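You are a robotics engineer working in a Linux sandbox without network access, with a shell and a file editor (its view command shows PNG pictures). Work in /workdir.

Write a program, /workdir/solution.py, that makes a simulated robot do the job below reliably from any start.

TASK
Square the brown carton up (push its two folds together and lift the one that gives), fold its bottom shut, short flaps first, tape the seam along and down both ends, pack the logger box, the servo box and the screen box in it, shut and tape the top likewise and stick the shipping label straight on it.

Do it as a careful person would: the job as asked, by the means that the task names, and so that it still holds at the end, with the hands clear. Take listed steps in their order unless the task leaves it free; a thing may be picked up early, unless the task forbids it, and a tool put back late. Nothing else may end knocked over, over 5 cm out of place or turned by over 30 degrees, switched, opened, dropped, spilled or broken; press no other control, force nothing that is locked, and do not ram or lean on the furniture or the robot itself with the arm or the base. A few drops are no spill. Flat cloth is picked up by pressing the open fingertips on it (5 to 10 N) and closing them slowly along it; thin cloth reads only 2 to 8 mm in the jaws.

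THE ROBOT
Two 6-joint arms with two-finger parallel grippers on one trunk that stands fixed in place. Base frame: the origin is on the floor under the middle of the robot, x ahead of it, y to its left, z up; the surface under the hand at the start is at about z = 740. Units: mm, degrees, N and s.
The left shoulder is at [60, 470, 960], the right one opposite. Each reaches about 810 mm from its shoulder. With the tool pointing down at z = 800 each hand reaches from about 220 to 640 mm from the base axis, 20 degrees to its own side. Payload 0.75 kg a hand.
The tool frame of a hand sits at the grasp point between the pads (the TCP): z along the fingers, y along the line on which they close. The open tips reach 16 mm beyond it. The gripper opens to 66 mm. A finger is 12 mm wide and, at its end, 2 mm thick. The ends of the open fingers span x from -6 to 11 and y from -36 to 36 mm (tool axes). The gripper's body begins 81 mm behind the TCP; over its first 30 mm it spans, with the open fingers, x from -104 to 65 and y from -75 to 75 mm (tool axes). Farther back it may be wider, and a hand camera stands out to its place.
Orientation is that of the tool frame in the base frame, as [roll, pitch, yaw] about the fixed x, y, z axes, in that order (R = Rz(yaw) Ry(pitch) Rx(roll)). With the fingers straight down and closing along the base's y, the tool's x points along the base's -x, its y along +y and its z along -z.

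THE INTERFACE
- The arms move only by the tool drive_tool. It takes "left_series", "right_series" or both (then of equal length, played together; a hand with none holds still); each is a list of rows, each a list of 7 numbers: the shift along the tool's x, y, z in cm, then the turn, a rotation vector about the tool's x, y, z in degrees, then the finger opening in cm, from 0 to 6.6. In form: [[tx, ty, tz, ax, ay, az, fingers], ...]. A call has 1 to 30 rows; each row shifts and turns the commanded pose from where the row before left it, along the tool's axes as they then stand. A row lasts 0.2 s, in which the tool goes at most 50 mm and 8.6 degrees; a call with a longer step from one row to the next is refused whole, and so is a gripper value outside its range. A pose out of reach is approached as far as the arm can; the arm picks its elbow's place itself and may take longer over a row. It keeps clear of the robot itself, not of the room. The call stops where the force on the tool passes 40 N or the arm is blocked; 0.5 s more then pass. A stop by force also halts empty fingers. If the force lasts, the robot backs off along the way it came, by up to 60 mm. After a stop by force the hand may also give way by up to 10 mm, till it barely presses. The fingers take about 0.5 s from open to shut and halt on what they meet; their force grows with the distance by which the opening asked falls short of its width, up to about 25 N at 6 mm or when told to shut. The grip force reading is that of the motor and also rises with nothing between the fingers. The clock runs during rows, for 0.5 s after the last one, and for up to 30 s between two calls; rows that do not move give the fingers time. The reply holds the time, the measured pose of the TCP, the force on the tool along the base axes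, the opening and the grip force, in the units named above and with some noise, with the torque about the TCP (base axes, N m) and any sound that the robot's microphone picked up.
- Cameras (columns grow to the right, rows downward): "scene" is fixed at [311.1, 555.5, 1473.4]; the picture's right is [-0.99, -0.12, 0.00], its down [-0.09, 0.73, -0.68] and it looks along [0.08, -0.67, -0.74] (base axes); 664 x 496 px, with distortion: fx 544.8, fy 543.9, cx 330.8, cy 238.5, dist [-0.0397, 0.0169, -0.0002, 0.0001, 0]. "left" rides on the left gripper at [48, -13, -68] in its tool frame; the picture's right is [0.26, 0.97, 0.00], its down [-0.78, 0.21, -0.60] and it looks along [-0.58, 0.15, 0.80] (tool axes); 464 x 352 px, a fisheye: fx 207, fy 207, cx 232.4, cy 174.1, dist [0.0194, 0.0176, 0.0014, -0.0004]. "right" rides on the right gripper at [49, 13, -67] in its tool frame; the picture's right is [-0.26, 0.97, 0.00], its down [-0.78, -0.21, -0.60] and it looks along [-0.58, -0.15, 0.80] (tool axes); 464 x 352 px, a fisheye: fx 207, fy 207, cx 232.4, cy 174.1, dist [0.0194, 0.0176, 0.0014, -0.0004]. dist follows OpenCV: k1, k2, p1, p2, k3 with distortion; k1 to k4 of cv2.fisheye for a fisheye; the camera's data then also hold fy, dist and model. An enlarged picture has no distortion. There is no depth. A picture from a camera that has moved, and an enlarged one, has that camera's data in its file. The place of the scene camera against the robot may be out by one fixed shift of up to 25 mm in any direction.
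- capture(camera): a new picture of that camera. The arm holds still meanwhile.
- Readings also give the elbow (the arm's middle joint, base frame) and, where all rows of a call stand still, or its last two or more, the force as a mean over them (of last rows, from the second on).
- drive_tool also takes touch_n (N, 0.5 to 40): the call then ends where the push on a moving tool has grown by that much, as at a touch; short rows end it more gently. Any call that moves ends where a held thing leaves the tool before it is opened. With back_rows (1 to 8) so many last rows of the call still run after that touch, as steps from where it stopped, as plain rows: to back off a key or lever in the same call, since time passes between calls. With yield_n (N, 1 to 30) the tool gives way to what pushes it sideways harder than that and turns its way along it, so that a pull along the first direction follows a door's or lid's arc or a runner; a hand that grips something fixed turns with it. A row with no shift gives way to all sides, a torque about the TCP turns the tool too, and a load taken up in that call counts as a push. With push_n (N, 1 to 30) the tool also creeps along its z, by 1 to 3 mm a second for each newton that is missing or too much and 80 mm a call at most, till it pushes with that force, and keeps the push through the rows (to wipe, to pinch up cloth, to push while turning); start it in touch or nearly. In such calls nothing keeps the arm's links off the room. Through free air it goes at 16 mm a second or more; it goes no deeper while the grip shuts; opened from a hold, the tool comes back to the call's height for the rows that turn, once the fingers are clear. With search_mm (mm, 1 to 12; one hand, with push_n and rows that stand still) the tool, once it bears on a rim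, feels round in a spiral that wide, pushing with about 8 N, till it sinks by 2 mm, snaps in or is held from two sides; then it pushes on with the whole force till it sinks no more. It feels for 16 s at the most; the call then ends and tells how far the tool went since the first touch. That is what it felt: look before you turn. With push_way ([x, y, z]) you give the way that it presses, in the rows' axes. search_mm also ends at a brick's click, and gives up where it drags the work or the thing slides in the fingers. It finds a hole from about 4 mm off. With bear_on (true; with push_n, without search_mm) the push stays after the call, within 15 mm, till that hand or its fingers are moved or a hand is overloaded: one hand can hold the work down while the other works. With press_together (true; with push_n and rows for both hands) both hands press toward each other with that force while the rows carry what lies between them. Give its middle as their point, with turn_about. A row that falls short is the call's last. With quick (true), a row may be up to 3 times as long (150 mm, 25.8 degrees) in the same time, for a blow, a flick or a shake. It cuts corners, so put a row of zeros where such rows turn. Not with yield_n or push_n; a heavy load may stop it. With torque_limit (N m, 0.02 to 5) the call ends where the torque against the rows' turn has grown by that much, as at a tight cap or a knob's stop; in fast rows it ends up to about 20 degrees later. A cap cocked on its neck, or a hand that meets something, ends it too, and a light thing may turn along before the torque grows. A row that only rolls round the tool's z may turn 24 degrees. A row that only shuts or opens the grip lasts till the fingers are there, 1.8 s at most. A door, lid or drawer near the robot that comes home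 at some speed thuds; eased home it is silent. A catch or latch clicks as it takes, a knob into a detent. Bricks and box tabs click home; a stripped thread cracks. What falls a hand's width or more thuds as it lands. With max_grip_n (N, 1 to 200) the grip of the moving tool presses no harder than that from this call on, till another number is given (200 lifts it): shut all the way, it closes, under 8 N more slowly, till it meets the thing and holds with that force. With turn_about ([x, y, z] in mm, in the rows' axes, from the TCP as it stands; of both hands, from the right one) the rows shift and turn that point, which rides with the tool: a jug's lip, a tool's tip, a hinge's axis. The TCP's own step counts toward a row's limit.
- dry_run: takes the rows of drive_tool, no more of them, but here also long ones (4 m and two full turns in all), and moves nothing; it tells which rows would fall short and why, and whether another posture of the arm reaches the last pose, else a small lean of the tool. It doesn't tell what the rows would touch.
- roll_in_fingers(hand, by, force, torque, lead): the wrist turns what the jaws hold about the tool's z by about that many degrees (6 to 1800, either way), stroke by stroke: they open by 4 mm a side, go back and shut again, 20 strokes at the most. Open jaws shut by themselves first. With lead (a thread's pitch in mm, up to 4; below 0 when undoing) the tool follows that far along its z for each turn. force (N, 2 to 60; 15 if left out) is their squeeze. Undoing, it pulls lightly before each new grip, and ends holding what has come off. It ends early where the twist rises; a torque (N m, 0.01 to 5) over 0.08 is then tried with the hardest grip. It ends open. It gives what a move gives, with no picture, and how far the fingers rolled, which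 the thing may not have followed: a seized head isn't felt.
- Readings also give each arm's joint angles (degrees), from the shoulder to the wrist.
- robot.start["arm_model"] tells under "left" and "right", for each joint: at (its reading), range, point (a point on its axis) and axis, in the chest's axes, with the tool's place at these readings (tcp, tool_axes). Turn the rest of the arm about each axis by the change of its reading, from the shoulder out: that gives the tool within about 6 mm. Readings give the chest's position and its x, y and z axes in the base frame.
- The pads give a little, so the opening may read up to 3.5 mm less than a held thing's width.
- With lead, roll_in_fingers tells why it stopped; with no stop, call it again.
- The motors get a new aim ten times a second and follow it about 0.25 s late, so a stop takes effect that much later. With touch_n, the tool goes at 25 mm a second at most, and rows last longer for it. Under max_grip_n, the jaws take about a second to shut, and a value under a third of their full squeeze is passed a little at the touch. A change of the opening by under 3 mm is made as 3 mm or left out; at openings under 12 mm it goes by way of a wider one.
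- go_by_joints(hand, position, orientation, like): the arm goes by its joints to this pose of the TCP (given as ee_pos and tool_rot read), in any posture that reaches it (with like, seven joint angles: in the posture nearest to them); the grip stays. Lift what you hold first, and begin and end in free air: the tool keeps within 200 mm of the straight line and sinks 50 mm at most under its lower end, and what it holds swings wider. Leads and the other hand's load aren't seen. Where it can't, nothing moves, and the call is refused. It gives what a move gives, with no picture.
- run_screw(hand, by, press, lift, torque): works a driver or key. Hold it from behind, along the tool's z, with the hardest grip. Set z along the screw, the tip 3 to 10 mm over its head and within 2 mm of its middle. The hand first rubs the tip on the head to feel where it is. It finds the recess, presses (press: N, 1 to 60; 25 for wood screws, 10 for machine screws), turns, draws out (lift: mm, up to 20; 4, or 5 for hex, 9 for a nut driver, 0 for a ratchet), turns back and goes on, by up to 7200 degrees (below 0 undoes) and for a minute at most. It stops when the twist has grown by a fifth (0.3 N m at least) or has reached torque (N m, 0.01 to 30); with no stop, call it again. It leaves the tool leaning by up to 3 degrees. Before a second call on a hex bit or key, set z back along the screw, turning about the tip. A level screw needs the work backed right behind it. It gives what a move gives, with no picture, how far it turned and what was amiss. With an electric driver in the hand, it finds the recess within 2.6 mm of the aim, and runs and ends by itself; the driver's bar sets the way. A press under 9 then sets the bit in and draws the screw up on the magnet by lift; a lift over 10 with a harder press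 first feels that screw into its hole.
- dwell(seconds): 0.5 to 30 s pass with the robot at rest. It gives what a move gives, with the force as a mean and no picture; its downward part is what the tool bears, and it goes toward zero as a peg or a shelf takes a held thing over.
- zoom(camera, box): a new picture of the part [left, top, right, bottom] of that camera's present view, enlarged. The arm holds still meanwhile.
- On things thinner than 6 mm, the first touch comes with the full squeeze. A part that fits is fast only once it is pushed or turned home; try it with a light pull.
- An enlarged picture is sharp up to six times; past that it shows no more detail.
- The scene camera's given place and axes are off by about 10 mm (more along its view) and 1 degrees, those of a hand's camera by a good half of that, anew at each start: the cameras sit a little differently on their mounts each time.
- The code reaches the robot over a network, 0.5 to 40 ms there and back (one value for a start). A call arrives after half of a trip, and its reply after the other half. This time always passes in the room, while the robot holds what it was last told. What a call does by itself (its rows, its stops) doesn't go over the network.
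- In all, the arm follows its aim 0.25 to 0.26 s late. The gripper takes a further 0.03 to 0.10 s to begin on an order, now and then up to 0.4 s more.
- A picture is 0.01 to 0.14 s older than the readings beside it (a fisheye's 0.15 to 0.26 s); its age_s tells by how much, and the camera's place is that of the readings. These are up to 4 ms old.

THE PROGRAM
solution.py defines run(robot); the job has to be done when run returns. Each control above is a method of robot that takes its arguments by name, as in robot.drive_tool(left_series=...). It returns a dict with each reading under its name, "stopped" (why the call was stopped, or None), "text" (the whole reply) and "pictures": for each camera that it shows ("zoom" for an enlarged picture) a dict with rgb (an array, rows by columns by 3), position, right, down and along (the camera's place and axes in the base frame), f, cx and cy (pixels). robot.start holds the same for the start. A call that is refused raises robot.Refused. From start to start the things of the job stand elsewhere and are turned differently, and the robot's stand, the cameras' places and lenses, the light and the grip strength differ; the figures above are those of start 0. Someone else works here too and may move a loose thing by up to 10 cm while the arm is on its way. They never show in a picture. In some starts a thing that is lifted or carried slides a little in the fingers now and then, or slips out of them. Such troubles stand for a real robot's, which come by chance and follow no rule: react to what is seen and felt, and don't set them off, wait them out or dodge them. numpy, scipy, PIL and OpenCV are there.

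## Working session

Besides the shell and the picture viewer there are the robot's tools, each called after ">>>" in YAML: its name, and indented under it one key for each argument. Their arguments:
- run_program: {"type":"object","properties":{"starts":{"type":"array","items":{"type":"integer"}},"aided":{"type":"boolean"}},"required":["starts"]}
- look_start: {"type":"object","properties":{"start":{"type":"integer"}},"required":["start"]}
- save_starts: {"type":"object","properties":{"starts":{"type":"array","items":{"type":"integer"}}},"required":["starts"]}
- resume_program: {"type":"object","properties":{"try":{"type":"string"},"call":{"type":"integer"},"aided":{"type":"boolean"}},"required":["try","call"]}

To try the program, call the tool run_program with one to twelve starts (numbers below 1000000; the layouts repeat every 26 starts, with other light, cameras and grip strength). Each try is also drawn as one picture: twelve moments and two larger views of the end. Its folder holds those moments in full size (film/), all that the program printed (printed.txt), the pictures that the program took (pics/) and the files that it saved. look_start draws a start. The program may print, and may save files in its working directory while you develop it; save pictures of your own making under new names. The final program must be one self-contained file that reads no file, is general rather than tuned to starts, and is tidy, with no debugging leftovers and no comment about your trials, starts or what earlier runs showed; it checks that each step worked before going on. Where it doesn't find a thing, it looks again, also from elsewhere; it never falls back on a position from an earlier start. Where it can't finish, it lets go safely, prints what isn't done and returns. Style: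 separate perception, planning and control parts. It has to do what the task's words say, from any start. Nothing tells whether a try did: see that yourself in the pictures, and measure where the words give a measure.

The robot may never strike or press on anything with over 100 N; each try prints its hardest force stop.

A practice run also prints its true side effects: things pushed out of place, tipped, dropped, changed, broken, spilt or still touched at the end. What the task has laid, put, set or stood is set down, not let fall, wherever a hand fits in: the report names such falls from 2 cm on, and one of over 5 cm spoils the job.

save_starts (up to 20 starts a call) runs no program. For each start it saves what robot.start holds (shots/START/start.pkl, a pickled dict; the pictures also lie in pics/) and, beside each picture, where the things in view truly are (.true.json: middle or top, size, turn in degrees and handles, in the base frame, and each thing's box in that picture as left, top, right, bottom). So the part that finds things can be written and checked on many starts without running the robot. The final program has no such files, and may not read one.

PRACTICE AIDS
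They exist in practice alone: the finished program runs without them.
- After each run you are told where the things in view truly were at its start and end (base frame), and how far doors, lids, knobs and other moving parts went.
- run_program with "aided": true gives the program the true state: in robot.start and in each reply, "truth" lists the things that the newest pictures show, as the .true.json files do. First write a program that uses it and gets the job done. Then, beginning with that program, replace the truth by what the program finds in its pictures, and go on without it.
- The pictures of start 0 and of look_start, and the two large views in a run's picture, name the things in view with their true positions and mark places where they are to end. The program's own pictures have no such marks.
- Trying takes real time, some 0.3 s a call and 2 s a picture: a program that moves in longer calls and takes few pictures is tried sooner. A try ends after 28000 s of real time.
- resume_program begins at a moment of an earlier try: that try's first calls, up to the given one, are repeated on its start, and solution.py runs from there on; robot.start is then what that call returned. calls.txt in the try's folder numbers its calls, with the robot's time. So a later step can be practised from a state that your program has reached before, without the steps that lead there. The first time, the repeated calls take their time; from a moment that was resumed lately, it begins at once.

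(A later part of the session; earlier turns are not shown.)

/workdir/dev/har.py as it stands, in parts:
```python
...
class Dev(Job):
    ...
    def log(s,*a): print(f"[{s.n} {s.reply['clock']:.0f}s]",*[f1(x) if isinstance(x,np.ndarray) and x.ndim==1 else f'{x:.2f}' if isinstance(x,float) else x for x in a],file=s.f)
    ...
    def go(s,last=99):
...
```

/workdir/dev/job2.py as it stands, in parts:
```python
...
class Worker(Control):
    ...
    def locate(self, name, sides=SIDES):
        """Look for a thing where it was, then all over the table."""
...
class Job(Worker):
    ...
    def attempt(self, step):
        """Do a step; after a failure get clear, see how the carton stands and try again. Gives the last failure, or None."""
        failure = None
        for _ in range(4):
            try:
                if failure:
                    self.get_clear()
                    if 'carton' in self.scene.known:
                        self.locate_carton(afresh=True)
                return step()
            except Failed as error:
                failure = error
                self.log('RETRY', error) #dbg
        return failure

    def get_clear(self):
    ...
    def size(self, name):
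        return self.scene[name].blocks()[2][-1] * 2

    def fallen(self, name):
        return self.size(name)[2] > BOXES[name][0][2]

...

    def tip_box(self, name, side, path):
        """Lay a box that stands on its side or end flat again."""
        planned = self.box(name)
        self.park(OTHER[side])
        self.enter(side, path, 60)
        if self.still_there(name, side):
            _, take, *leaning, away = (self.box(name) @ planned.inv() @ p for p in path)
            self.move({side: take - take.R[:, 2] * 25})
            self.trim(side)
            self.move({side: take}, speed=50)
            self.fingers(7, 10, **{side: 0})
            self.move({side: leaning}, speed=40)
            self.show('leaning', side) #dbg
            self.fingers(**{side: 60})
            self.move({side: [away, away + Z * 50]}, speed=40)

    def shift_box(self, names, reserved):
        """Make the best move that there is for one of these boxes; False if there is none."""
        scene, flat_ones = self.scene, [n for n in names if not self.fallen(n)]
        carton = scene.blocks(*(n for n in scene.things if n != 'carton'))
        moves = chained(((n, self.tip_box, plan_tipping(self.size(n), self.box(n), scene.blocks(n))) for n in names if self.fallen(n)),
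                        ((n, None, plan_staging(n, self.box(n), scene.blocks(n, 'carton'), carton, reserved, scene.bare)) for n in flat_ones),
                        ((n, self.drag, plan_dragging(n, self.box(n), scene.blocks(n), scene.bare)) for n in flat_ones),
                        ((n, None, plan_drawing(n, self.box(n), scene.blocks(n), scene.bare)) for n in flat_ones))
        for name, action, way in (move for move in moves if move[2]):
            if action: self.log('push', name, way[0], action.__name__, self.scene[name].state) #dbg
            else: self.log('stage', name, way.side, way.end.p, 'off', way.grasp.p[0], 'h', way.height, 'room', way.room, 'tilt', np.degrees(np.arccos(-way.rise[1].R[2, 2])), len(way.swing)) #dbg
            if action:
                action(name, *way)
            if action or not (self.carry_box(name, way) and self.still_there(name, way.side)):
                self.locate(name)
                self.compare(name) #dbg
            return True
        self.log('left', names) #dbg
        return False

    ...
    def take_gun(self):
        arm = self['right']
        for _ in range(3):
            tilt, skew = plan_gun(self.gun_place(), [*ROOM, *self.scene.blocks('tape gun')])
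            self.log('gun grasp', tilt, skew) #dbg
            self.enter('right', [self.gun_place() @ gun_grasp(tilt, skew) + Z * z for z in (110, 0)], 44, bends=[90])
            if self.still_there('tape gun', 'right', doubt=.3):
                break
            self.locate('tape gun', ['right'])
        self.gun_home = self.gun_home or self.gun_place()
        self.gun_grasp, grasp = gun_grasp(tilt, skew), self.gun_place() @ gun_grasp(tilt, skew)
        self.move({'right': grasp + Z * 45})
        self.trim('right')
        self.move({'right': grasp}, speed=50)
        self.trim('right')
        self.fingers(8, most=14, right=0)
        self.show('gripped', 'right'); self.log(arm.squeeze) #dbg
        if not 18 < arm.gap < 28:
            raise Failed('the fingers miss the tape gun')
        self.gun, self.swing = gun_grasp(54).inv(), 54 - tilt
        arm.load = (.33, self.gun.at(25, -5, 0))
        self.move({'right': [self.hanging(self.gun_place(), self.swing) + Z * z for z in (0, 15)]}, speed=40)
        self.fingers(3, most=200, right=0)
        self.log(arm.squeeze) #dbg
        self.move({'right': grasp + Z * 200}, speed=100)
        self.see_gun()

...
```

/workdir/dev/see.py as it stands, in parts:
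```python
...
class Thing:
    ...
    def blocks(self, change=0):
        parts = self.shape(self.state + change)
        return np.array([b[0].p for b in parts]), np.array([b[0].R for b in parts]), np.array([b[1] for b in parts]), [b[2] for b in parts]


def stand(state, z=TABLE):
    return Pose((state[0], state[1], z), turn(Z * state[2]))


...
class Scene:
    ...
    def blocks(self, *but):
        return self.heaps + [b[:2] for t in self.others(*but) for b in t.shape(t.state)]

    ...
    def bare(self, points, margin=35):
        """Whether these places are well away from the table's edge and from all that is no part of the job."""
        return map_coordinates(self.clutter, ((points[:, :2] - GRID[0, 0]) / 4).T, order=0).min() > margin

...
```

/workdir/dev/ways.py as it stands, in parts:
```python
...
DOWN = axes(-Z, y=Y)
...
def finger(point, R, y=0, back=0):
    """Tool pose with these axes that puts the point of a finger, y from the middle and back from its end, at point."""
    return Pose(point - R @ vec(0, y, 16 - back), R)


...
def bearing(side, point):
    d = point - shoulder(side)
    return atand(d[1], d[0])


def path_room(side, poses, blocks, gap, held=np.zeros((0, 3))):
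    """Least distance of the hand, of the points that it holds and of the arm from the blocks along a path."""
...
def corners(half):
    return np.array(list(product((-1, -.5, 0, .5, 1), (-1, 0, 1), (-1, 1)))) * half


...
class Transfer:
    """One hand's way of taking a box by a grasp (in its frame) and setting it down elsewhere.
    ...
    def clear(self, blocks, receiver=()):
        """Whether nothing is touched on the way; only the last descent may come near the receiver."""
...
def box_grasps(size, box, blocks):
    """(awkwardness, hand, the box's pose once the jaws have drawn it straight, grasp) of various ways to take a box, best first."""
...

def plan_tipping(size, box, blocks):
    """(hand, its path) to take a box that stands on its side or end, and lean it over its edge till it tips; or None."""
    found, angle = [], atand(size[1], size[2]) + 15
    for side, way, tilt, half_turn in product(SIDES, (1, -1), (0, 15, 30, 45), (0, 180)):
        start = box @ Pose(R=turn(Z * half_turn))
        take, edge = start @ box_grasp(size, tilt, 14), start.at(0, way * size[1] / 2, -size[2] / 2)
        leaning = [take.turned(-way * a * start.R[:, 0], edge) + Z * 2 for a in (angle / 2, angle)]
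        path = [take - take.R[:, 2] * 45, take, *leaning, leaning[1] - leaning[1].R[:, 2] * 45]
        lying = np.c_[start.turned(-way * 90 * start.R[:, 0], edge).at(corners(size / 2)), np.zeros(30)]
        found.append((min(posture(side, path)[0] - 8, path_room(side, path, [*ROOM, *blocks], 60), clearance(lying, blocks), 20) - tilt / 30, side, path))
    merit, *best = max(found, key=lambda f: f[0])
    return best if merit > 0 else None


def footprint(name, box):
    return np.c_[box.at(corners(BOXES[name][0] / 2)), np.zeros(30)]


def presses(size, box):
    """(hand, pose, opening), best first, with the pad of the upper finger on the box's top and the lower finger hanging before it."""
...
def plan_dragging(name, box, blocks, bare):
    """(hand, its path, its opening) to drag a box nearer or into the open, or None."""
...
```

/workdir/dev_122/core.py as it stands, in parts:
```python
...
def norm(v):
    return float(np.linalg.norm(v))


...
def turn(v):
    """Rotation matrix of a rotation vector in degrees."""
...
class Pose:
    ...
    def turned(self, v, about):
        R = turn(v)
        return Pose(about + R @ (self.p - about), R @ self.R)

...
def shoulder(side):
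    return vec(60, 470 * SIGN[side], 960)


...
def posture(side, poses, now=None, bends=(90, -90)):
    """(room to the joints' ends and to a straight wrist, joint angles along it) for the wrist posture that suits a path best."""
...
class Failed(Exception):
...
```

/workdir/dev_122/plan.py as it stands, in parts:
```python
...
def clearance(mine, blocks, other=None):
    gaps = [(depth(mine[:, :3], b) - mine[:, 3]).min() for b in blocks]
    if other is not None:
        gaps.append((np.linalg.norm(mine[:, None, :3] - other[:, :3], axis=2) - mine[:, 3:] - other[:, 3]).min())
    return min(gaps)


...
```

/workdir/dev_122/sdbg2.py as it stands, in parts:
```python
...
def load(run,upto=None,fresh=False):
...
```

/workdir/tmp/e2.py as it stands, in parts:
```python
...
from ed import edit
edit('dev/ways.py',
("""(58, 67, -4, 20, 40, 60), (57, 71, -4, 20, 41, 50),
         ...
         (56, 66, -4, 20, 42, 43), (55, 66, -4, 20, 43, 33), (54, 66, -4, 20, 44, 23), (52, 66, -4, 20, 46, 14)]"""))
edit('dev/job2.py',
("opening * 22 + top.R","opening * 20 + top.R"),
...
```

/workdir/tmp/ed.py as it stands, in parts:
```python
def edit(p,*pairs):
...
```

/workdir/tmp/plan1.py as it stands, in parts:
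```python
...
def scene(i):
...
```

```bash
cd /workdir && cat > tmp/sb.py <<'E'
import sys; sys.path.insert(0,'/workdir/dev')
from har import *
for k in (2,11):
    sc=pickle.load(open(f'runs/131_start2115/state_{k}.pkl','rb'))['scene']; n='screen box'
    box=sc[n].shape(sc[n].state)[-1][0]; blocks=sc.blocks(n); size=BOXES[n][0]
    P=presses(size,box)
    for a,f in ((200,100),(180,100),(200,70),(180,70),(160,70),(180,40),(200,40)):
        d=turn(Z*a)[:,0]*f
        print(a,f,' '.join(f"{posture(s,[p+Z*50,p,p+d])[0]:.0f}/{path_room(s,[p+Z*50,p,p+d],[*ROOM,*blocks],g):.0f}" for s,p,g in P[:16]))
    for g in box_grasps(size,box,blocks):
        w=Transfer(g[1],size,g[3],g[2],stand((560,-150,30),TABLE+15),TABLE+35,0*X)
        print(round(g[0]),g[1],g[3].p.round(),round(w.room),round(path_room(g[1],w.rise,[*ROOM,*blocks],66)),w.clear(blocks))
    print(plan_dragging(n,box,blocks,sc.bare) is not None)
E
python tmp/sb.py | cut -c1-200
```

```text
200 100 38/20 39/20 32/20 35/20 30/14 34/11 32/20 32/20 32/10 24/20 31/14 40/-13 29/-6 33/20 24/20 30/-13
180 100 38/20 39/20 30/20 39/20 31/14 34/11 32/20 32/20 32/10 27/20 31/14 40/-13 29/-6 33/20 27/20 30/-13
200 70 38/20 39/20 38/20 39/20 35/14 34/11 32/20 32/20 32/10 29/20 36/14 40/-13 29/-6 33/20 29/20 30/-13
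180 70 38/20 39/20 36/20 42/20 36/14 34/11 32/20 32/20 32/10 31/20 36/14 40/-13 29/-6 33/20 31/20 30/-13
160 70 38/20 39/20 36/20 46/20 38/14 34/11 32/20 32/20 32/10 34/20 38/14 40/-13 29/-6 33/20 34/20 30/-13
180 40 38/20 39/20 42/20 46/20 41/14 34/11 32/20 32/20 32/10 35/20 41/14 40/-13 29/-6 33/20 35/20 30/-13
200 40 38/20 39/20 43/20 44/20 41/14 34/11 32/20 32/20 32/10 34/20 41/14 40/-13 29/-6 33/20 34/20 30/-13
87 right [-23.   0.  15.] 35 13 True
89 right [-23.   0.  15.] 23 17 True
90 right [-13.   0.  15.] 29 13 True
110 right [-4.  0. 14.] 30 4 True
117 right [-4.  0. 14.] 30 4 True
125 right [-24.   0.  14.] 26 5 True
True
200 100 38/20 39/-1 32/20 35/-1 30/14 33/11 32/7 31/20 31/10 24/-1 31/14 40/-13 29/-6 33/-1 24/20 30/-13
180 100 38/17 39/-1 30/8 39/-0 31/3 33/11 32/4 31/15 31/0 27/-1 31/14 40/-13 29/-6 33/-6 27/14 30/-13
200 70 38/20 39/8 38/20 39/15 35/14 33/11 32/20 31/20 31/10 29/1 36/14 40/-13 29/-6 33/-1 29/20 30/-13
180 70 38/20 39/6 36/20 42/11 36/14 33/11 32/20 31/20 31/10 31/6 36/14 40/-13 29/-6 33/-7 31/20 30/-13
160 70 38/20 39/8 36/13 46/11 38/4 33/11 32/19 31/19 31/6 34/5 38/14 40/-13 29/-6 33/-6 34/20 30/-13
180 40 38/20 39/20 42/20 46/20 41/14 33/11 32/20 31/20 31/10 35/9 41/14 40/-13 29/-6 33/8 35/20 30/-13
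200 40 38/20 39/20 43/20 44/20 41/14 33/11 32/20 31/20 31/10 34/11 41/14 40/-13 29/-6 33/10 34/20 30/-13
87 right [-23.   0.  15.] 35 13 True
89 right [-23.   0.  15.] 23 17 True
90 right [-13.   0.  15.] 29 13 True
110 right [-4.  0. 14.] 30 4 True
117 right [-4.  0. 14.] 30 4 True
124 right [-24.   0.  14.] 26 5 True
True
```

```bash
cd /workdir && python - <<'E'
import sys; sys.path.insert(0,'tmp')
from ed import edit
edit('dev/ways.py',
(('\ndef plan_tipping','def footprint'),'''def plan_tipping(size, box, blocks, bare):
    """(hand, its path, its opening) to draw the top of a box that stands on its side or end across till it tips; or None."""
    found = []
    for side, way, tilt, yaw in product(SIDES, (1, -1), (0, 15, 30, 45), (0, -20, 20)):
        R = turn(Z * (bearing(side, box.p) + yaw)) @ turn(-Y * tilt) @ DOWN
        press = finger(box.p + Z * size[2] / 2, R)
        path = [press + Z * 50, press, press + way * box.R[:, 1] * (size[2] + 5)]
        lying = box.turned(-way * 90 * box.R[:, 0], box.at(0, way * size[1] / 2, -size[2] / 2))
        points = np.c_[lying.at(corners(size / 2)), np.zeros(30)]
        room = min(posture(side, path)[0] - 8, path_room(side, path, [*ROOM, *blocks], 0), 15)
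        merit = room + min(0, clearance(points, blocks)) - tilt / 30 - max(500, norm((lying.p - shoulder(side))[:2])) / 20
        found += [(merit, side, path, 0)] if room > 2 and bare(points, 0) else []
    return max(found, key=lambda f: f[0])[1:] if found else None


'''))
edit('dev/job2.py',
(('    def tip_box','    def shift_box'),''),
("((n, self.tip_box, plan_tipping(self.size(n), self.box(n), scene.blocks(n))) for n in names if self.fallen(n))",
 "((n, self.drag, plan_tipping(self.size(n), self.box(n), scene.blocks(n), scene.bare)) for n in names if self.fallen(n))"),
('''            self.locate('tape gun', ['right'])
        self.gun_home''','''            self.locate('tape gun', ['right'])
        else:
            raise Failed('the tape gun does not lie where it can be taken')
        self.gun_home'''),
('''                self.log('RETRY', error) #dbg
''','''                self.log('RETRY', error) #dbg
                print(f'Setback: {error}.')
'''))
E
cat > solution.py <<'E'
import sys; sys.path.insert(0,'/workdir/dev')
from har import *
class T(Dev):
    def steps(s): return [None,None,('x',s.make_room)]
def run(robot): T(robot).go()
E
cat > tmp/sb.py <<'E'
import sys; sys.path.insert(0,'/workdir/dev')
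from har import *
for k in (2,11):
    sc=pickle.load(open(f'runs/131_start2115/state_{k}.pkl','rb'))['scene']; n='screen box'
    box=sc[n].shape(sc[n].state)[-1][0]; blocks=sc.blocks(n); size=sc[n].blocks()[2][-1]*2; t=time.time()
    w=plan_tipping(size,box,blocks,sc.bare); print(size,w and (w[0],[p.p for p in w[1]],w[1][0].R[:,2]),time.time()-t)
E
python tmp/sb.py; grep SAVED runs/131_start2115/log.txt | head -3
```

```text
[80. 30. 50.] ('right', [array([ 622.4, -125.2,  853.9]), array([ 622.4, -125.2,  803.9]), array([ 569.9, -108.9,  803.9])], array([ 0.4,  0.3, -0.9])) 0.15728092193603516
[80. 30. 50.] ('right', [array([ 622.7, -125.3,  853.9]), array([ 622.7, -125.3,  803.9]), array([ 570.3, -108.9,  803.9])], array([ 0.4,  0.3, -0.9])) 0.16098546981811523
[66 75s] SAVED 1 call 66
[152 195s] SAVED 2 call 152
[223 297s] SAVED 3 call 223
```

>>> resume_program:
  try: "131_start2115"
  call: 152

```text
start 2115: the program ran to its end; ended at 262 s after 55 calls; force stops 0; side effects: none; picture: runs/134_start2115/film.png
truly, at the start (base frame, mm): logger box middle [611.0, 29.0, 760.0], turned -148.0 degrees; brown carton inside top [375.0, -55.0, 818.0], turned -90.0 degrees; servo box middle [583.0, 161.0, 757.0], turned 103.0 degrees; screen box middle [674.0, -129.0, 755.0], turned -108.0 degrees; shipping label middle [630.0, -280.0, 815.0], turned -90.0 degrees; brown carton left bottom flap middle [335.0, -20.0, 748.0], turned to 0.0 degrees (shut 90.0, open 0.0); brown carton left wall middle [415.0, -20.0, 748.0], turned to 2.0 degrees (shut 90.0, open 0.0); brown carton back bottom flap middle [331.0, -205.0, 751.0], turned to 0.0 degrees (shut 90.0, open 0.0); brown carton front bottom flap middle [331.0, -55.0, 742.0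], turned to 0.0 degrees (shut 90.0, open 0.0); brown carton right bottom flap middle [335.0, -240.0, 744.0], turned to -0.0 degrees (shut 90.0, open 0.0); brown carton back wall middle [415.0, -205.0, 751.0], turned to 178.0 degrees (shut 90.0, open 0.0); brown carton left top flap middle [495.0, -20.0, 748.0], turned to 0.0 degrees (shut 90.0, open 0.0); brown carton right wall middle [415.0, -240.0, 744.0], turned to 2.0 degrees (shut 90.0, open 0.0); brown carton front top flap middle [499.0, -55.0, 742.0], turned to 0.0 degrees (shut 90.0, open 0.0); brown carton back top flap middle [499.0, -205.0, 751.0], turned to 0.0 degrees (shut 90.0, open 0.0); brown carton right top flap middle [495.0, -240.0, 744.0], turned to -0.0 degrees (shut 90.0, open 0.0)
truly, at the end (base frame, mm): brown carton middle [321.0, 82.0, 742.0], turned -89.0 degrees; logger box middle [456.0, 428.0, 760.0], turned -95.0 degrees; brown carton inside top [282.0, 81.0, 818.0], turned -89.0 degrees; servo box middle [583.0, 161.0, 757.0], turned 103.0 degrees; screen box middle [549.0, -169.0, 755.0], turned -148.0 degrees; shipping label middle [630.0, -280.0, 815.0], turned -90.0 degrees; red tape gun middle [449.0, -446.0, 769.0], turned 10.0 degrees; brown carton left wall middle [321.0, 117.0, 748.0], turned to 2.0 degrees (shut 90.0, open 0.0); brown carton left bottom flap middle [241.0, 116.0, 748.0], turned to 0.0 degrees (shut 90.0, open 0.0); brown carton left top flap middle [401.0, 118.0, 748.0], turned to 0.0 degrees (shut 90.0, open 0.0); brown carton right wall middle [324.0, -104.0, 744.0], turned to 2.0 degrees (shut 90.0, open 0.0); brown carton right bottom flap middle [244.0, -104.0, 744.0], turned to -0.0 degrees (shut 90.0, open 0.0); brown carton right top flap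 middle [404.0, -102.0, 744.0], turned to -0.0 degrees (shut 90.0, open 0.0); yellow cloth middle [627.0, 393.0, 763.0], its own corners [[720.0, 402.0, 741.0], [681.0, 339.0, 741.0], [572.0, 351.0, 741.0], [597.0, 488.0, 750.0]], 22% lying open; brown carton front bottom flap middle [237.0, 81.0, 742.0], turned to 0.0 degrees (shut 90.0, open 0.0); brown carton back wall middle [323.0, -68.0, 751.0], turned to 178.0 degrees (shut 90.0, open 0.0)
truly, parts that move: brown carton left bottom flap turns from 90 (shut) to 0 (open) degrees: 0 at the start, 0 to 0 on the way, 0 at the end; brown carton left wall turns from 90 (shut) to 0 (open) degrees: 2 at the start, 2 to 6.4 on the way, 2 at the end; brown carton back bottom flap turns from 90 (shut) to 0 (open) degrees: 0 at the start, 0 to 0 on the way, 0 at the end; brown carton front bottom flap turns from 90 (shut) to 0 (open) degrees: 0 at the start, 0 to 0 on the way, 0 at the end; brown carton right bottom flap turns from 90 (shut) to 0 (open) degrees: -0 at the start, -0 to -0 on the way, -0 at the end; brown carton back wall turns from 90 (shut) to 0 (open) degrees: 178 at the start, 173.6 to 178 on the way, 178 at the end; brown carton left top flap turns from 90 (shut) to 0 (open) degrees: 0 at the start, 0 to 0 on the way, 0 at the end; brown carton right wall turns from 90 (shut) to 0 (open) degrees: 2 at the start, 2 to 6.4 on the way, 2 at the end
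ok retries 0 | 207 calls 262s sim 61s real
```

```bash
cd /workdir; tmp/L 2115 resumed 30 150; grep -n "def gun_parts" -B4 -A22 dev/see.py | head -5; cat build.py | head -40
```

```text
[152] resumed /workdir/runs/131_start2115/key_2.pkl 0.10
[152] ===== x
[152] push screen box right drag [629.3 -121 72.8]
[156]   see screen box [630.5 -120.7 72.6] share 1.00 
[161] pressed | R [624 -125 806] e[0 -0 2 0 -0 -0] F[-15 -9 15] g0
[162] dragged | R [556 -98 791] e[-15 11 -13 -1 1 1] F[15 12 -6] g0
[162]    shift [-52.5 16.3 0]
[166]   see screen box [595.7 -107.5 70.8] share 1.00 
[166] stage screen box right [550 -170 755] off -24.25 h 35.00 room 22.19 tilt 30.00 2
[170]   see screen box [596.8 -106.6 70.8] share 1.00 
[176] at box | R [590 -128 772] e[2 1 3 0 -0 0] F[1 -0 -0] g66
[177] gap 49.00 10.00
[182] put | R [531 -181 771] e[2 2 2 0 -0 0] F[-1 -1 -2] g49
[186]   see screen box [550.4 -169.3 31.9] share 1.00 
[186] left []
[207] review [] 0.96 0.93 0.97 1.00 1.00
301-def disc(z, radius, height, colour):
302-    return [(Pose((38, 9.1, z), turn(Z * a)), vec(radius * .985, radius * .195, height / 2), colour) for a in np.arange(0, 180, 22.5)]
303-
304-
305:def gun_parts(frame):
"""joins the dev modules into solution.py (or the file named)"""
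import re,sys
head='''"""Squares up a flat carton, shuts and tapes its bottom, packs three boxes, shuts and tapes its top and labels it.

Units are millimetres, degrees and newtons. The parts, in order: geometry, control, perception, planning, the job."""
import re
from contextlib import suppress
from functools import cache, partial
from itertools import chain as chained, islice, product

import cv2
import numpy as np
from scipy.ndimage import map_coordinates, uniform_filter1d
from scipy.spatial.transform import Rotation
'''
def body(n):
    L=[l for l in open(f'/workdir/dev/{n}.py').read().split('\n') if not l.rstrip().endswith('#dbg') and not re.match(r'(from|import) |""".*"""$',l)]
    return '\n'.join(L).strip('\n')
bar=lambda t:'\n\n\n# '+f'{t} '.ljust(110,'-')+'\n\n'
core=body('core'); i=core.index('SAG, GIVE =')
out=head.rstrip('\n')+bar('Geometry and kinematics')+core[:i].rstrip()+'\n\n\n'+body('plan')+bar('Control')+core[i:]+bar('Perception')+body('see')+bar('Planning')+body('ways')+bar('The job')+body('job2')+'\n'
open(sys.argv[1] if sys.argv[1:] else '/workdir/solution.py','w').write(out); print(out.count('\n'),'lines')
```

```bash
cd /workdir && cat build.py && python build.py && wc -l solution.py && python -c "import solution" && grep -n "#dbg\|self.log\|self.show" solution.py | head; python -m pyflakes solution.py 2>&1 | head
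```

```text
"""joins the dev modules into solution.py (or the file named)"""
import re,sys
head='''"""Squares up a flat carton, shuts and tapes its bottom, packs three boxes, shuts and tapes its top and labels it.

Units are millimetres, degrees and newtons. The parts, in order: geometry, control, perception, planning, the job."""
import re
from contextlib import suppress
from functools import cache, partial
from itertools import chain as chained, islice, product

import cv2
import numpy as np
from scipy.ndimage import map_coordinates, uniform_filter1d
from scipy.spatial.transform import Rotation
'''
def body(n):
    L=[l for l in open(f'/workdir/dev/{n}.py').read().split('\n') if not l.rstrip().endswith('#dbg') and not re.match(r'(from|import) |""".*"""$',l)]
    return '\n'.join(L).strip('\n')
bar=lambda t:'\n\n\n# '+f'{t} '.ljust(110,'-')+'\n\n'
core=body('core'); i=core.index('SAG, GIVE =')
out=head.rstrip('\n')+bar('Geometry and kinematics')+core[:i].rstrip()+'\n\n\n'+body('plan')+bar('Control')+core[i:]+bar('Perception')+body('see')+bar('Planning')+body('ways')+bar('The job')+body('job2')+'\n'
open(sys.argv[1] if sys.argv[1:] else '/workdir/solution.py','w').write(out); print(out.count('\n'),'lines')
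2173 lines
2173 solution.py
python3.13: No module named pyflakes
```

>>> run_program:
  starts: [3000,3001,3002,3003,3004,3005,3006,3007,3008,3009,3010,3011]

```text
start 3000: the program ran to its end; ended at 1416 s after 937 calls; force stops 0; side effects: none; picture: runs/135_start3000/film.png
truly, at the start (base frame, mm): brown carton middle [343.0, -50.0, 742.0], turned -76.0 degrees; logger box middle [611.0, 100.0, 760.0], turned 110.0 degrees; brown carton inside top [304.0, -60.0, 818.0], turned -76.0 degrees; servo box middle [590.0, -210.0, 757.0], turned -102.0 degrees; screen box middle [599.0, -88.0, 755.0], turned 175.0 degrees; shipping label middle [621.0, -350.0, 815.0], turned -83.0 degrees; brown carton back wall middle [379.0, -196.0, 751.0], turned to 178.0 degrees (shut 90.0, open 0.0); brown carton back bottom flap middle [298.0, -216.0, 751.0], turned to 0.0 degrees (shut 90.0, open 0.0); brown carton back top flap middle [460.0, -175.0, 751.0], turned to 0.0 degrees (shut 90.0, open 0.0); brown carton left wall middle [334.0, -16.0, 748.0], turned to 2.0 degrees (shut 90.0, open 0.0); brown carton left bottom flap middle [256.0, -36.0, 748.0], turned to 0.0 degrees (shut 90.0, open 0.0); brown carton front bottom flap middle [261.0, -71.0, 742.0], turned to 0.0 degrees (shut 90.0, open 0.0); brown carton front top flap middle [424.0, -30.0, 742.0], turned to 0.0 degrees (shut 90.0, open 0.0); brown carton left top flap middle [412.0, 3.0, 748.0], turned to 0.0 degrees (shut 90.0, open 0.0); label feeder middle [646.0, -347.0, 777.0], turned -83.0 degrees; red tape gun middle [454.0, -506.0, 769.0], turned 3.0 degrees
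truly, at the end (base frame, mm): brown carton middle [403.0, 41.0, 787.0], turned -14.0 degrees; shipping label middle [374.0, -66.0, 835.0], turned -104.0 degrees; red tape gun middle [459.0, -507.0, 769.0], turned 3.0 degrees; brown carton back wall middle [365.0, -109.0, 787.0], turned to 90.1 degrees (shut 90.0, open 0.0); brown carton back top flap middle [375.0, -72.0, 833.0], turned to 90.1 degrees (shut 90.0, open 0.0); yellow cloth middle [577.0, 342.0, 763.0], its own corners [[670.0, 352.0, 741.0], [631.0, 289.0, 741.0], [522.0, 301.0, 741.0], [547.0, 438.0, 750.0]], 22% lying open; brown carton right top flap middle [455.0, -52.0, 829.0], turned to 89.8 degrees (shut 90.0, open 0.0); brown carton left top flap middle [312.0, -16.0, 829.0], turned to 89.8 degrees (shut 90.0, open 0.0); label feeder middle [646.0, -347.0, 777.0], turned -83.0 degrees; brown carton right wall middle [492.0, -61.0, 787.0], turned to 89.9 degrees (shut 90.0, open 0.0); brown carton front top flap middle [393.0, 4.0, 833.0], turned to 90.1 degrees (shut 90.0, open 0.0); brown carton left wall middle [275.0, -7.0, 787.0], turned to 89.9 degrees (shut 90.0, open 0.0)
truly, parts that move: brown carton back wall turns from 90 (shut) to 0 (open) degrees: 178 at the start, 45 to 178 on the way, 90.1 at the end; brown carton back bottom flap turns from 90 (shut) to 0 (open) degrees: 0 at the start, -1.7 to 90.3 on the way, 90 at the end; brown carton back top flap turns from 90 (shut) to 0 (open) degrees: 0 at the start, -2 to 90.3 on the way, 90.1 at the end; brown carton left wall turns from 90 (shut) to 0 (open) degrees: 2 at the start, 2 to 135 on the way, 89.9 at the end; brown carton left bottom flap turns from 90 (shut) to 0 (open) degrees: 0 at the start, 0 to 94 on the way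, 89.7 at the end; brown carton front bottom flap turns from 90 (shut) to 0 (open) degrees: 0 at the start, 0 to 90.3 on the way, 90 at the end; brown carton front top flap turns from 90 (shut) to 0 (open) degrees: 0 at the start, -1.7 to 90.3 on the way, 90.1 at the end; brown carton left top flap turns from 90 (shut) to 0 (open) degrees: 0 at the start, 0 to 96.2 on the way, 89.8 at the end
The carton is packed, taped and labelled.

start 3001: the program ran to its end; ended at 1462 s after 984 calls; force stops 0; side effects: none; picture: runs/135_start3001/film.png
truly, at the start (base frame, mm): brown carton middle [395.0, -150.0, 742.0], turned -51.0 degrees; logger box middle [448.0, 79.0, 760.0], turned -79.0 degrees; brown carton inside top [365.0, -175.0, 818.0], turned -51.0 degrees; servo box middle [322.0, 131.0, 757.0], turned -38.0 degrees; screen box middle [634.0, -120.0, 755.0], turned 149.0 degrees; shipping label middle [669.0, -407.0, 815.0], turned -95.0 degrees; brown carton back bottom flap middle [425.0, -320.0, 751.0], turned to 0.0 degrees (shut 90.0, open 0.0); brown carton back wall middle [490.0, -267.0, 751.0], turned to 178.0 degrees (shut 90.0, open 0.0); red tape gun middle [442.0, -580.0, 769.0], turned 2.0 degrees; brown carton front bottom flap middle [330.0, -203.0, 742.0], turned to 0.0 degrees (shut 90.0, open 0.0); brown carton back top flap middle [555.0, -214.0, 751.0], turned to 0.0 degrees (shut 90.0, open 0.0); brown carton left top flap middle [435.0, -73.0, 748.0], turned to 0.0 degrees (shut 90.0, open 0.0); brown carton left wall middle [373.0, -123.0, 748.0], turned to 2.0 degrees (shut 90.0, open 0.0); brown carton left bottom flap middle [311.0, -173.0, 748.0], turned to 0.0 degrees (shut 90.0, open 0.0);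 label feeder middle [695.0, -409.0, 777.0], turned -95.0 degrees; brown carton front top flap middle [461.0, -98.0, 742.0], turned to 0.0 degrees (shut 90.0, open 0.0)
truly, at the end (base frame, mm): brown carton middle [406.0, 37.0, 787.0], turned -13.0 degrees; shipping label middle [379.0, -69.0, 835.0], turned -103.0 degrees; red tape gun middle [450.0, -584.0, 769.0], turned 2.0 degrees; brown carton back wall middle [368.0, -112.0, 787.0], turned to 89.1 degrees (shut 90.0, open 0.0); brown carton back top flap middle [377.0, -74.0, 833.0], turned to 90.1 degrees (shut 90.0, open 0.0); brown carton right top flap middle [459.0, -53.0, 829.0], turned to 89.8 degrees (shut 90.0, open 0.0); brown carton left top flap middle [316.0, -21.0, 829.0], turned to 89.8 degrees (shut 90.0, open 0.0); brown carton back bottom flap middle [377.0, -74.0, 742.0], turned to 90.0 degrees (shut 90.0, open 0.0); brown carton right wall middle [496.0, -63.0, 787.0], turned to 90.9 degrees (shut 90.0, open 0.0); brown carton front top flap middle [398.0, 0.0, 833.0], turned to 90.1 degrees (shut 90.0, open 0.0); brown carton left wall middle [278.0, -11.0, 787.0], turned to 90.9 degrees (shut 90.0, open 0.0)
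truly, parts that move: brown carton back bottom flap turns from 90 (shut) to 0 (open) degrees: 0 at the start, -1.5 to 90.3 on the way, 90 at the end; brown carton back wall turns from 90 (shut) to 0 (open) degrees: 178 at the start, 45 to 178 on the way, 89.1 at the end; brown carton front bottom flap turns from 90 (shut) to 0 (open) degrees: 0 at the start, 0 to 90.3 on the way, 90 at the end; brown carton back top flap turns from 90 (shut) to 0 (open) degrees: 0 at the start, -1.9 to 90.3 on the way, 90.1 at the end; brown carton left top flap turns from 90 (shut) to 0 (open) degrees: 0 at the start, 0 to 95.5 on the way, 89.8 at the end; brown carton left wall turns from 90 (shut) to 0 (open) degrees: 2 at the start, 2 to 135 on the way, 90.9 at the end; brown carton left bottom flap turns from 90 (shut) to 0 (open) degrees: 0 at the start, 0 to 93.9 on the way, 89.7 at the end; brown carton front top flap turns from 90 (shut) to 0 (open) degrees: 0 at the start, -2.3 to 90.3 on the way, 90.1 at the end
The carton is packed, taped and labelled.

start 3002: the program ran to its end; ended at 1317 s after 898 calls; force stops 0; side effects: none; picture: runs/135_start3002/film.png
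truly, at the start (base frame, mm): logger box middle [338.0, 125.0, 760.0], turned -104.0 degrees; brown carton inside top [334.0, -73.0, 818.0], turned -109.0 degrees; servo box middle [603.0, 108.0, 757.0], turned -154.0 degrees; screen box middle [590.0, -15.0, 755.0], turned -20.0 degrees; shipping label middle [566.0, -303.0, 815.0], turned -71.0 degrees; label feeder middle [590.0, -295.0, 777.0], turned -71.0 degrees; brown carton back top flap middle [402.0, -255.0, 751.0], turned to 0.0 degrees (shut 90.0, open 0.0); brown carton left bottom flap middle [307.0, -27.0, 748.0], turned to 0.0 degrees (shut 90.0, open 0.0); red tape gun middle [493.0, -520.0, 769.0], turned 9.0 degrees; brown carton left wall middle [382.0, -53.0, 748.0], turned to 2.0 degrees (shut 90.0, open 0.0); brown carton front bottom flap middle [292.0, -59.0, 742.0], turned to 0.0 degrees (shut 90.0, open 0.0); brown carton back wall middle [323.0, -228.0, 751.0], turned to 178.0 degrees (shut 90.0, open 0.0); brown carton left top flap middle [458.0, -79.0, 748.0], turned to 0.0 degrees (shut 90.0, open 0.0); brown carton front top flap middle [450.0, -113.0, 742.0], turned to 0.0 degrees (shut 90.0, open 0.0); brown carton back bottom flap middle [243.0, -201.0, 751.0], turned to 0.0 degrees (shut 90.0, open 0.0); carton leaflet middle [813.0, -164.0, 873.0], turned -83.0 degrees
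truly, at the end (base frame, mm): brown carton middle [405.0, 39.0, 787.0], turned -13.0 degrees; shipping label middle [376.0, -67.0, 835.0], turned -103.0 degrees; red tape gun middle [502.0, -522.0, 769.0], turned 8.0 degrees; brown carton back wall middle [371.0, -111.0, 787.0], turned to 89.9 degrees (shut 90.0, open 0.0); brown carton back top flap middle [379.0, -74.0, 833.0], turned to 90.2 degrees (shut 90.0, open 0.0); label feeder middle [590.0, -295.0, 777.0], turned -71.0 degrees; yellow cloth middle [577.0, 342.0, 763.0], its own corners [[670.0, 352.0, 741.0], [631.0, 289.0, 741.0], [522.0, 301.0, 741.0], [547.0, 438.0, 750.0]], 22% lying open; brown carton left top flap middle [316.0, -20.0, 829.0], turned to 89.9 degrees (shut 90.0, open 0.0); brown carton right top flap middle [460.0, -52.0, 829.0], turned to 89.9 degrees (shut 90.0, open 0.0); brown carton back bottom flap middle [379.0, -74.0, 742.0], turned to 90.0 degrees (shut 90.0, open 0.0); brown carton left wall middle [279.0, -12.0, 787.0], turned to 90.1 degrees (shut 90.0, open 0.0); brown carton right wall middle [497.0, -60.0, 787.0], turned to 90.1 degrees (shut 90.0, open 0.0); brown carton front top flap middle [396.0, 2.0, 833.0], turned to 90.2 degrees (shut 90.0, open 0.0)
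truly, parts that move: brown carton back top flap turns from 90 (shut) to 0 (open) degrees: 0 at the start, -2 to 90.3 on the way, 90.2 at the end; brown carton left bottom flap turns from 90 (shut) to 0 (open) degrees: 0 at the start, 0 to 99.2 on the way, 89.7 at the end; brown carton left wall turns from 90 (shut) to 0 (open) degrees: 2 at the start, 2 to 135 on the way, 90.1 at the end; brown carton front bottom flap turns from 90 (shut) to 0 (open) degrees: 0 at the start, 0 to 90.3 on the way, 90 at the end; brown carton back wall turns from 90 (shut) to 0 (open) degrees: 178 at the start, 45 to 178 on the way, 89.9 at the end; brown carton left top flap turns from 90 (shut) to 0 (open) degrees: 0 at the start, 0 to 96.9 on the way, 89.9 at the end; brown carton front top flap turns from 90 (shut) to 0 (open) degrees: 0 at the start, -5.4 to 90.3 on the way, 90.2 at the end; brown carton back bottom flap turns from 90 (shut) to 0 (open) degrees: 0 at the start, -1.6 to 90.3 on the way, 90 at the end
The carton is packed, taped and labelled.

start 3003: the program ran to its end; ended at 1364 s after 901 calls; force stops 0; side effects: none; picture: runs/135_start3003/film.png
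truly, at the start (base frame, mm): brown carton middle [400.0, -186.0, 742.0], turned -104.0 degrees; logger box middle [416.0, 98.0, 760.0], turned 150.0 degrees; brown carton inside top [361.0, -176.0, 818.0], turned -104.0 degrees; servo box middle [609.0, 55.0, 757.0], turned -127.0 degrees; screen box middle [640.0, -103.0, 755.0], turned -38.0 degrees; shipping label middle [611.0, -282.0, 815.0], turned -85.0 degrees; brown carton left bottom flap middle [331.0, -132.0, 748.0], turned to 0.0 degrees (shut 90.0, open 0.0); brown carton back wall middle [362.0, -331.0, 751.0], turned to 178.0 degrees (shut 90.0, open 0.0); brown carton left wall middle [409.0, -152.0, 748.0], turned to 2.0 degrees (shut 90.0, open 0.0); brown carton back top flap middle [444.0, -352.0, 751.0], turned to 0.0 degrees (shut 90.0, open 0.0); brown carton front bottom flap middle [319.0, -165.0, 742.0], turned to 0.0 degrees (shut 90.0, open 0.0); brown carton front top flap middle [481.0, -207.0, 742.0], turned to 0.0 degrees (shut 90.0, open 0.0); brown carton back bottom flap middle [281.0, -310.0, 751.0], turned to 0.0 degrees (shut 90.0, open 0.0); brown carton left top flap middle [486.0, -172.0, 748.0], turned to 0.0 degrees (shut 90.0, open 0.0); label feeder middle [637.0, -280.0, 777.0], turned -85.0 degrees; red tape gun middle [460.0, -550.0, 769.0], turned 35.0 degrees
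truly, at the end (base frame, mm): brown carton middle [401.0, 41.0, 787.0], turned -13.0 degrees; shipping label middle [374.0, -66.0, 835.0], turned -104.0 degrees; red tape gun middle [465.0, -554.0, 769.0], turned 34.0 degrees; brown carton back wall middle [368.0, -110.0, 787.0], turned to 90.9 degrees (shut 90.0, open 0.0); brown carton back top flap middle [377.0, -72.0, 833.0], turned to 90.1 degrees (shut 90.0, open 0.0); brown carton right top flap middle [456.0, -52.0, 829.0], turned to 89.8 degrees (shut 90.0, open 0.0); brown carton left top flap middle [313.0, -17.0, 829.0], turned to 89.8 degrees (shut 90.0, open 0.0); brown carton back bottom flap middle [377.0, -72.0, 742.0], turned to 90.0 degrees (shut 90.0, open 0.0); label feeder middle [637.0, -280.0, 777.0], turned -85.0 degrees; brown carton right wall middle [493.0, -60.0, 787.0], turned to 89.1 degrees (shut 90.0, open 0.0); brown carton left wall middle [276.0, -9.0, 787.0], turned to 89.1 degrees (shut 90.0, open 0.0); brown carton front top flap middle [392.0, 3.0, 833.0], turned to 90.1 degrees (shut 90.0, open 0.0)
truly, parts that move: brown carton left bottom flap turns from 90 (shut) to 0 (open) degrees: 0 at the start, 0 to 95.6 on the way, 89.7 at the end; brown carton back wall turns from 90 (shut) to 0 (open) degrees: 178 at the start, 45 to 178 on the way, 90.9 at the end; brown carton left wall turns from 90 (shut) to 0 (open) degrees: 2 at the start, 2 to 135 on the way, 89.1 at the end; brown carton back top flap turns from 90 (shut) to 0 (open) degrees: 0 at the start, -1.8 to 90.3 on the way, 90.1 at the end; brown carton front bottom flap turns from 90 (shut) to 0 (open) degrees: 0 at the start, 0 to 90.3 on the way, 90 at the end; brown carton front top flap turns from 90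 (shut) to 0 (open) degrees: 0 at the start, -3.7 to 90.3 on the way, 90.1 at the end; brown carton back bottom flap turns from 90 (shut) to 0 (open) degrees: 0 at the start, -1.8 to 90.3 on the way, 90 at the end; brown carton left top flap turns from 90 (shut) to 0 (open) degrees: 0 at the start, 0 to 97.2 on the way, 89.8 at the end
The carton is packed, taped and labelled.

start 3004: the program ran to its end; ended at 1412 s after 938 calls; force stops 0; side effects: none; picture: runs/135_start3004/film.png
truly, at the start (base frame, mm): brown carton middle [310.0, -8.0, 742.0], turned -83.0 degrees; logger box middle [601.0, -40.0, 760.0], turned 56.0 degrees; brown carton inside top [270.0, -12.0, 818.0], turned -83.0 degrees; servo box middle [397.0, 181.0, 757.0], turned -157.0 degrees; screen box middle [576.0, -185.0, 755.0], turned 62.0 degrees; shipping label middle [590.0, -322.0, 815.0], turned -97.0 degrees; brown carton left top flap middle [385.0, 36.0, 748.0], turned to 0.0 degrees (shut 90.0, open 0.0); brown carton left wall middle [306.0, 27.0, 748.0], turned to 2.0 degrees (shut 90.0, open 0.0); brown carton back top flap middle [410.0, -147.0, 751.0], turned to 0.0 degrees (shut 90.0, open 0.0); brown carton back wall middle [327.0, -157.0, 751.0], turned to 178.0 degrees (shut 90.0, open 0.0); brown carton front top flap middle [393.0, 2.0, 742.0], turned to 0.0 degrees (shut 90.0, open 0.0); brown carton left bottom flap middle [226.0, 18.0, 748.0], turned to 0.0 degrees (shut 90.0, open 0.0); brown carton back bottom flap middle [243.0, -166.0, 751.0], turned to 0.0 degrees (shut 90.0, open 0.0); brown carton front bottom flap middle [226.0, -17.0, 742.0], turned to 0.0 degrees (shut 90.0, open 0.0); label feeder middle [616.0, -325.0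, 777.0], turned -97.0 degrees; red tape gun middle [420.0, -529.0, 769.0], turned 2.0 degrees
truly, at the end (base frame, mm): brown carton middle [401.0, 41.0, 787.0], turned -13.0 degrees; shipping label middle [374.0, -66.0, 835.0], turned -104.0 degrees; red tape gun middle [431.0, -531.0, 769.0], turned 2.0 degrees; brown carton back wall middle [367.0, -109.0, 787.0], turned to 90.4 degrees (shut 90.0, open 0.0); brown carton back top flap middle [375.0, -72.0, 833.0], turned to 90.1 degrees (shut 90.0, open 0.0); yellow cloth middle [577.0, 342.0, 763.0], its own corners [[670.0, 352.0, 741.0], [631.0, 289.0, 741.0], [522.0, 301.0, 741.0], [547.0, 438.0, 750.0]], 22% lying open; label feeder middle [616.0, -325.0, 777.0], turned -97.0 degrees; brown carton right top flap middle [455.0, -51.0, 829.0], turned to 89.8 degrees (shut 90.0, open 0.0); brown carton left top flap middle [312.0, -17.0, 829.0], turned to 89.8 degrees (shut 90.0, open 0.0); brown carton back bottom flap middle [375.0, -72.0, 742.0], turned to 90.0 degrees (shut 90.0, open 0.0); brown carton right wall middle [493.0, -60.0, 787.0], turned to 89.6 degrees (shut 90.0, open 0.0); brown carton left wall middle [275.0, -9.0, 787.0], turned to 89.6 degrees (shut 90.0, open 0.0); brown carton front top flap middle [392.0, 4.0, 833.0], turned to 90.1 degrees (shut 90.0, open 0.0)
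truly, parts that move: brown carton left top flap turns from 90 (shut) to 0 (open) degrees: 0 at the start, 0 to 95.9 on the way, 89.8 at the end; brown carton left wall turns from 90 (shut) to 0 (open) degrees: 2 at the start, 2 to 135 on the way, 89.6 at the end; brown carton back top flap turns from 90 (shut) to 0 (open) degrees: 0 at the start, -1.8 to 90.3 on the way, 90.1 at the end; brown carton back wall turns from 90 (shut) to 0 (open) degrees: 178 at the start, 45 to 178 on the way, 90.4 at the end; brown carton front top flap turns from 90 (shut) to 0 (open) degrees: 0 at the start, -1.5 to 90.3 on the way, 90.1 at the end; brown carton left bottom flap turns from 90 (shut) to 0 (open) degrees: 0 at the start, 0 to 93 on the way, 89.7 at the end; brown carton back bottom flap turns from 90 (shut) to 0 (open) degrees: 0 at the start, -1.7 to 90.3 on the way, 90 at the end; brown carton front bottom flap turns from 90 (shut) to 0 (open) degrees: 0 at the start, 0 to 90.3 on the way, 90 at the end
The carton is packed, taped and labelled.

start 3005: the program ran to its end; ended at 1477 s after 1002 calls; force stops 0; side effects: none; picture: runs/135_start3005/film.png
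truly, at the start (base frame, mm): brown carton middle [415.0, -55.0, 742.0], turned -90.0 degrees; logger box middle [383.0, 202.0, 760.0], turned 121.0 degrees; brown carton inside top [375.0, -55.0, 818.0], turned -90.0 degrees; servo box middle [609.0, 54.0, 757.0], turned 152.0 degrees; screen box middle [606.0, -82.0, 755.0], turned 96.0 degrees; shipping label middle [630.0, -280.0, 815.0], turned -90.0 degrees; brown carton left bottom flap middle [335.0, -20.0, 748.0], turned to 0.0 degrees (shut 90.0, open 0.0); brown carton left wall middle [415.0, -20.0, 748.0], turned to 2.0 degrees (shut 90.0, open 0.0); brown carton front bottom flap middle [331.0, -55.0, 742.0], turned to 0.0 degrees (shut 90.0, open 0.0); brown carton back wall middle [415.0, -205.0, 751.0], turned to 178.0 degrees (shut 90.0, open 0.0); brown carton left top flap middle [495.0, -20.0, 748.0], turned to 0.0 degrees (shut 90.0, open 0.0); brown carton back bottom flap middle [331.0, -205.0, 751.0], turned to 0.0 degrees (shut 90.0, open 0.0); brown carton back top flap middle [499.0, -205.0, 751.0], turned to 0.0 degrees (shut 90.0, open 0.0); red tape gun middle [449.0, -446.0, 769.0], turned 10.0 degrees; brown carton front top flap middle [499.0, -55.0, 742.0], turned to 0.0 degrees (shut 90.0, open 0.0); label feeder middle [656.0, -280.0, 777.0], turned -90.0 degrees
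truly, at the end (base frame, mm): brown carton middle [400.0, 39.0, 787.0], turned -13.0 degrees; shipping label middle [374.0, -68.0, 835.0], turned -104.0 degrees; red tape gun middle [461.0, -446.0, 769.0], turned 10.0 degrees; brown carton back wall middle [368.0, -111.0, 787.0], turned to 91.2 degrees (shut 90.0, open 0.0); brown carton back top flap middle [377.0, -74.0, 833.0], turned to 90.1 degrees (shut 90.0, open 0.0); yellow cloth middle [627.0, 392.0, 763.0], its own corners [[720.0, 402.0, 741.0], [681.0, 339.0, 741.0], [572.0, 351.0, 741.0], [597.0, 488.0, 750.0]], 22% lying open; brown carton right top flap middle [455.0, -54.0, 829.0], turned to 89.8 degrees (shut 90.0, open 0.0); brown carton left top flap middle [312.0, -19.0, 829.0], turned to 89.8 degrees (shut 90.0, open 0.0); label feeder middle [656.0, -280.0, 777.0], turned -90.0 degrees; brown carton right wall middle [493.0, -62.0, 787.0], turned to 88.8 degrees (shut 90.0, open 0.0); brown carton left wall middle [275.0, -11.0, 787.0], turned to 88.8 degrees (shut 90.0, open 0.0); brown carton front top flap middle [391.0, 2.0, 833.0], turned to 90.1 degrees (shut 90.0, open 0.0)
truly, parts that move: brown carton left bottom flap turns from 90 (shut) to 0 (open) degrees: 0 at the start, 0 to 97.3 on the way, 89.7 at the end; brown carton left wall turns from 90 (shut) to 0 (open) degrees: 2 at the start, 2 to 135 on the way, 88.8 at the end; brown carton front bottom flap turns from 90 (shut) to 0 (open) degrees: 0 at the start, 0 to 90.3 on the way, 90 at the end; brown carton back wall turns from 90 (shut) to 0 (open) degrees: 178 at the start, 45 to 178 on the way, 91.2 at the end; brown carton left top flap turns from 90 (shut) to 0 (open) degrees: 0 at the start, 0 to 96.4 on the way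, 89.8 at the end; brown carton back bottom flap turns from 90 (shut) to 0 (open) degrees: 0 at the start, -1.9 to 90.3 on the way, 90 at the end; brown carton back top flap turns from 90 (shut) to 0 (open) degrees: 0 at the start, -2.1 to 90.3 on the way, 90.1 at the end; brown carton front top flap turns from 90 (shut) to 0 (open) degrees: 0 at the start, -4.3 to 90.3 on the way, 90.1 at the end
Setback: the tape gun is not in the hand.
The carton is packed, taped and labelled.

start 3006: the program ran to its end; ended at 1371 s after 931 calls; force stops 0; side effects: none; picture: runs/135_start3006/film.png
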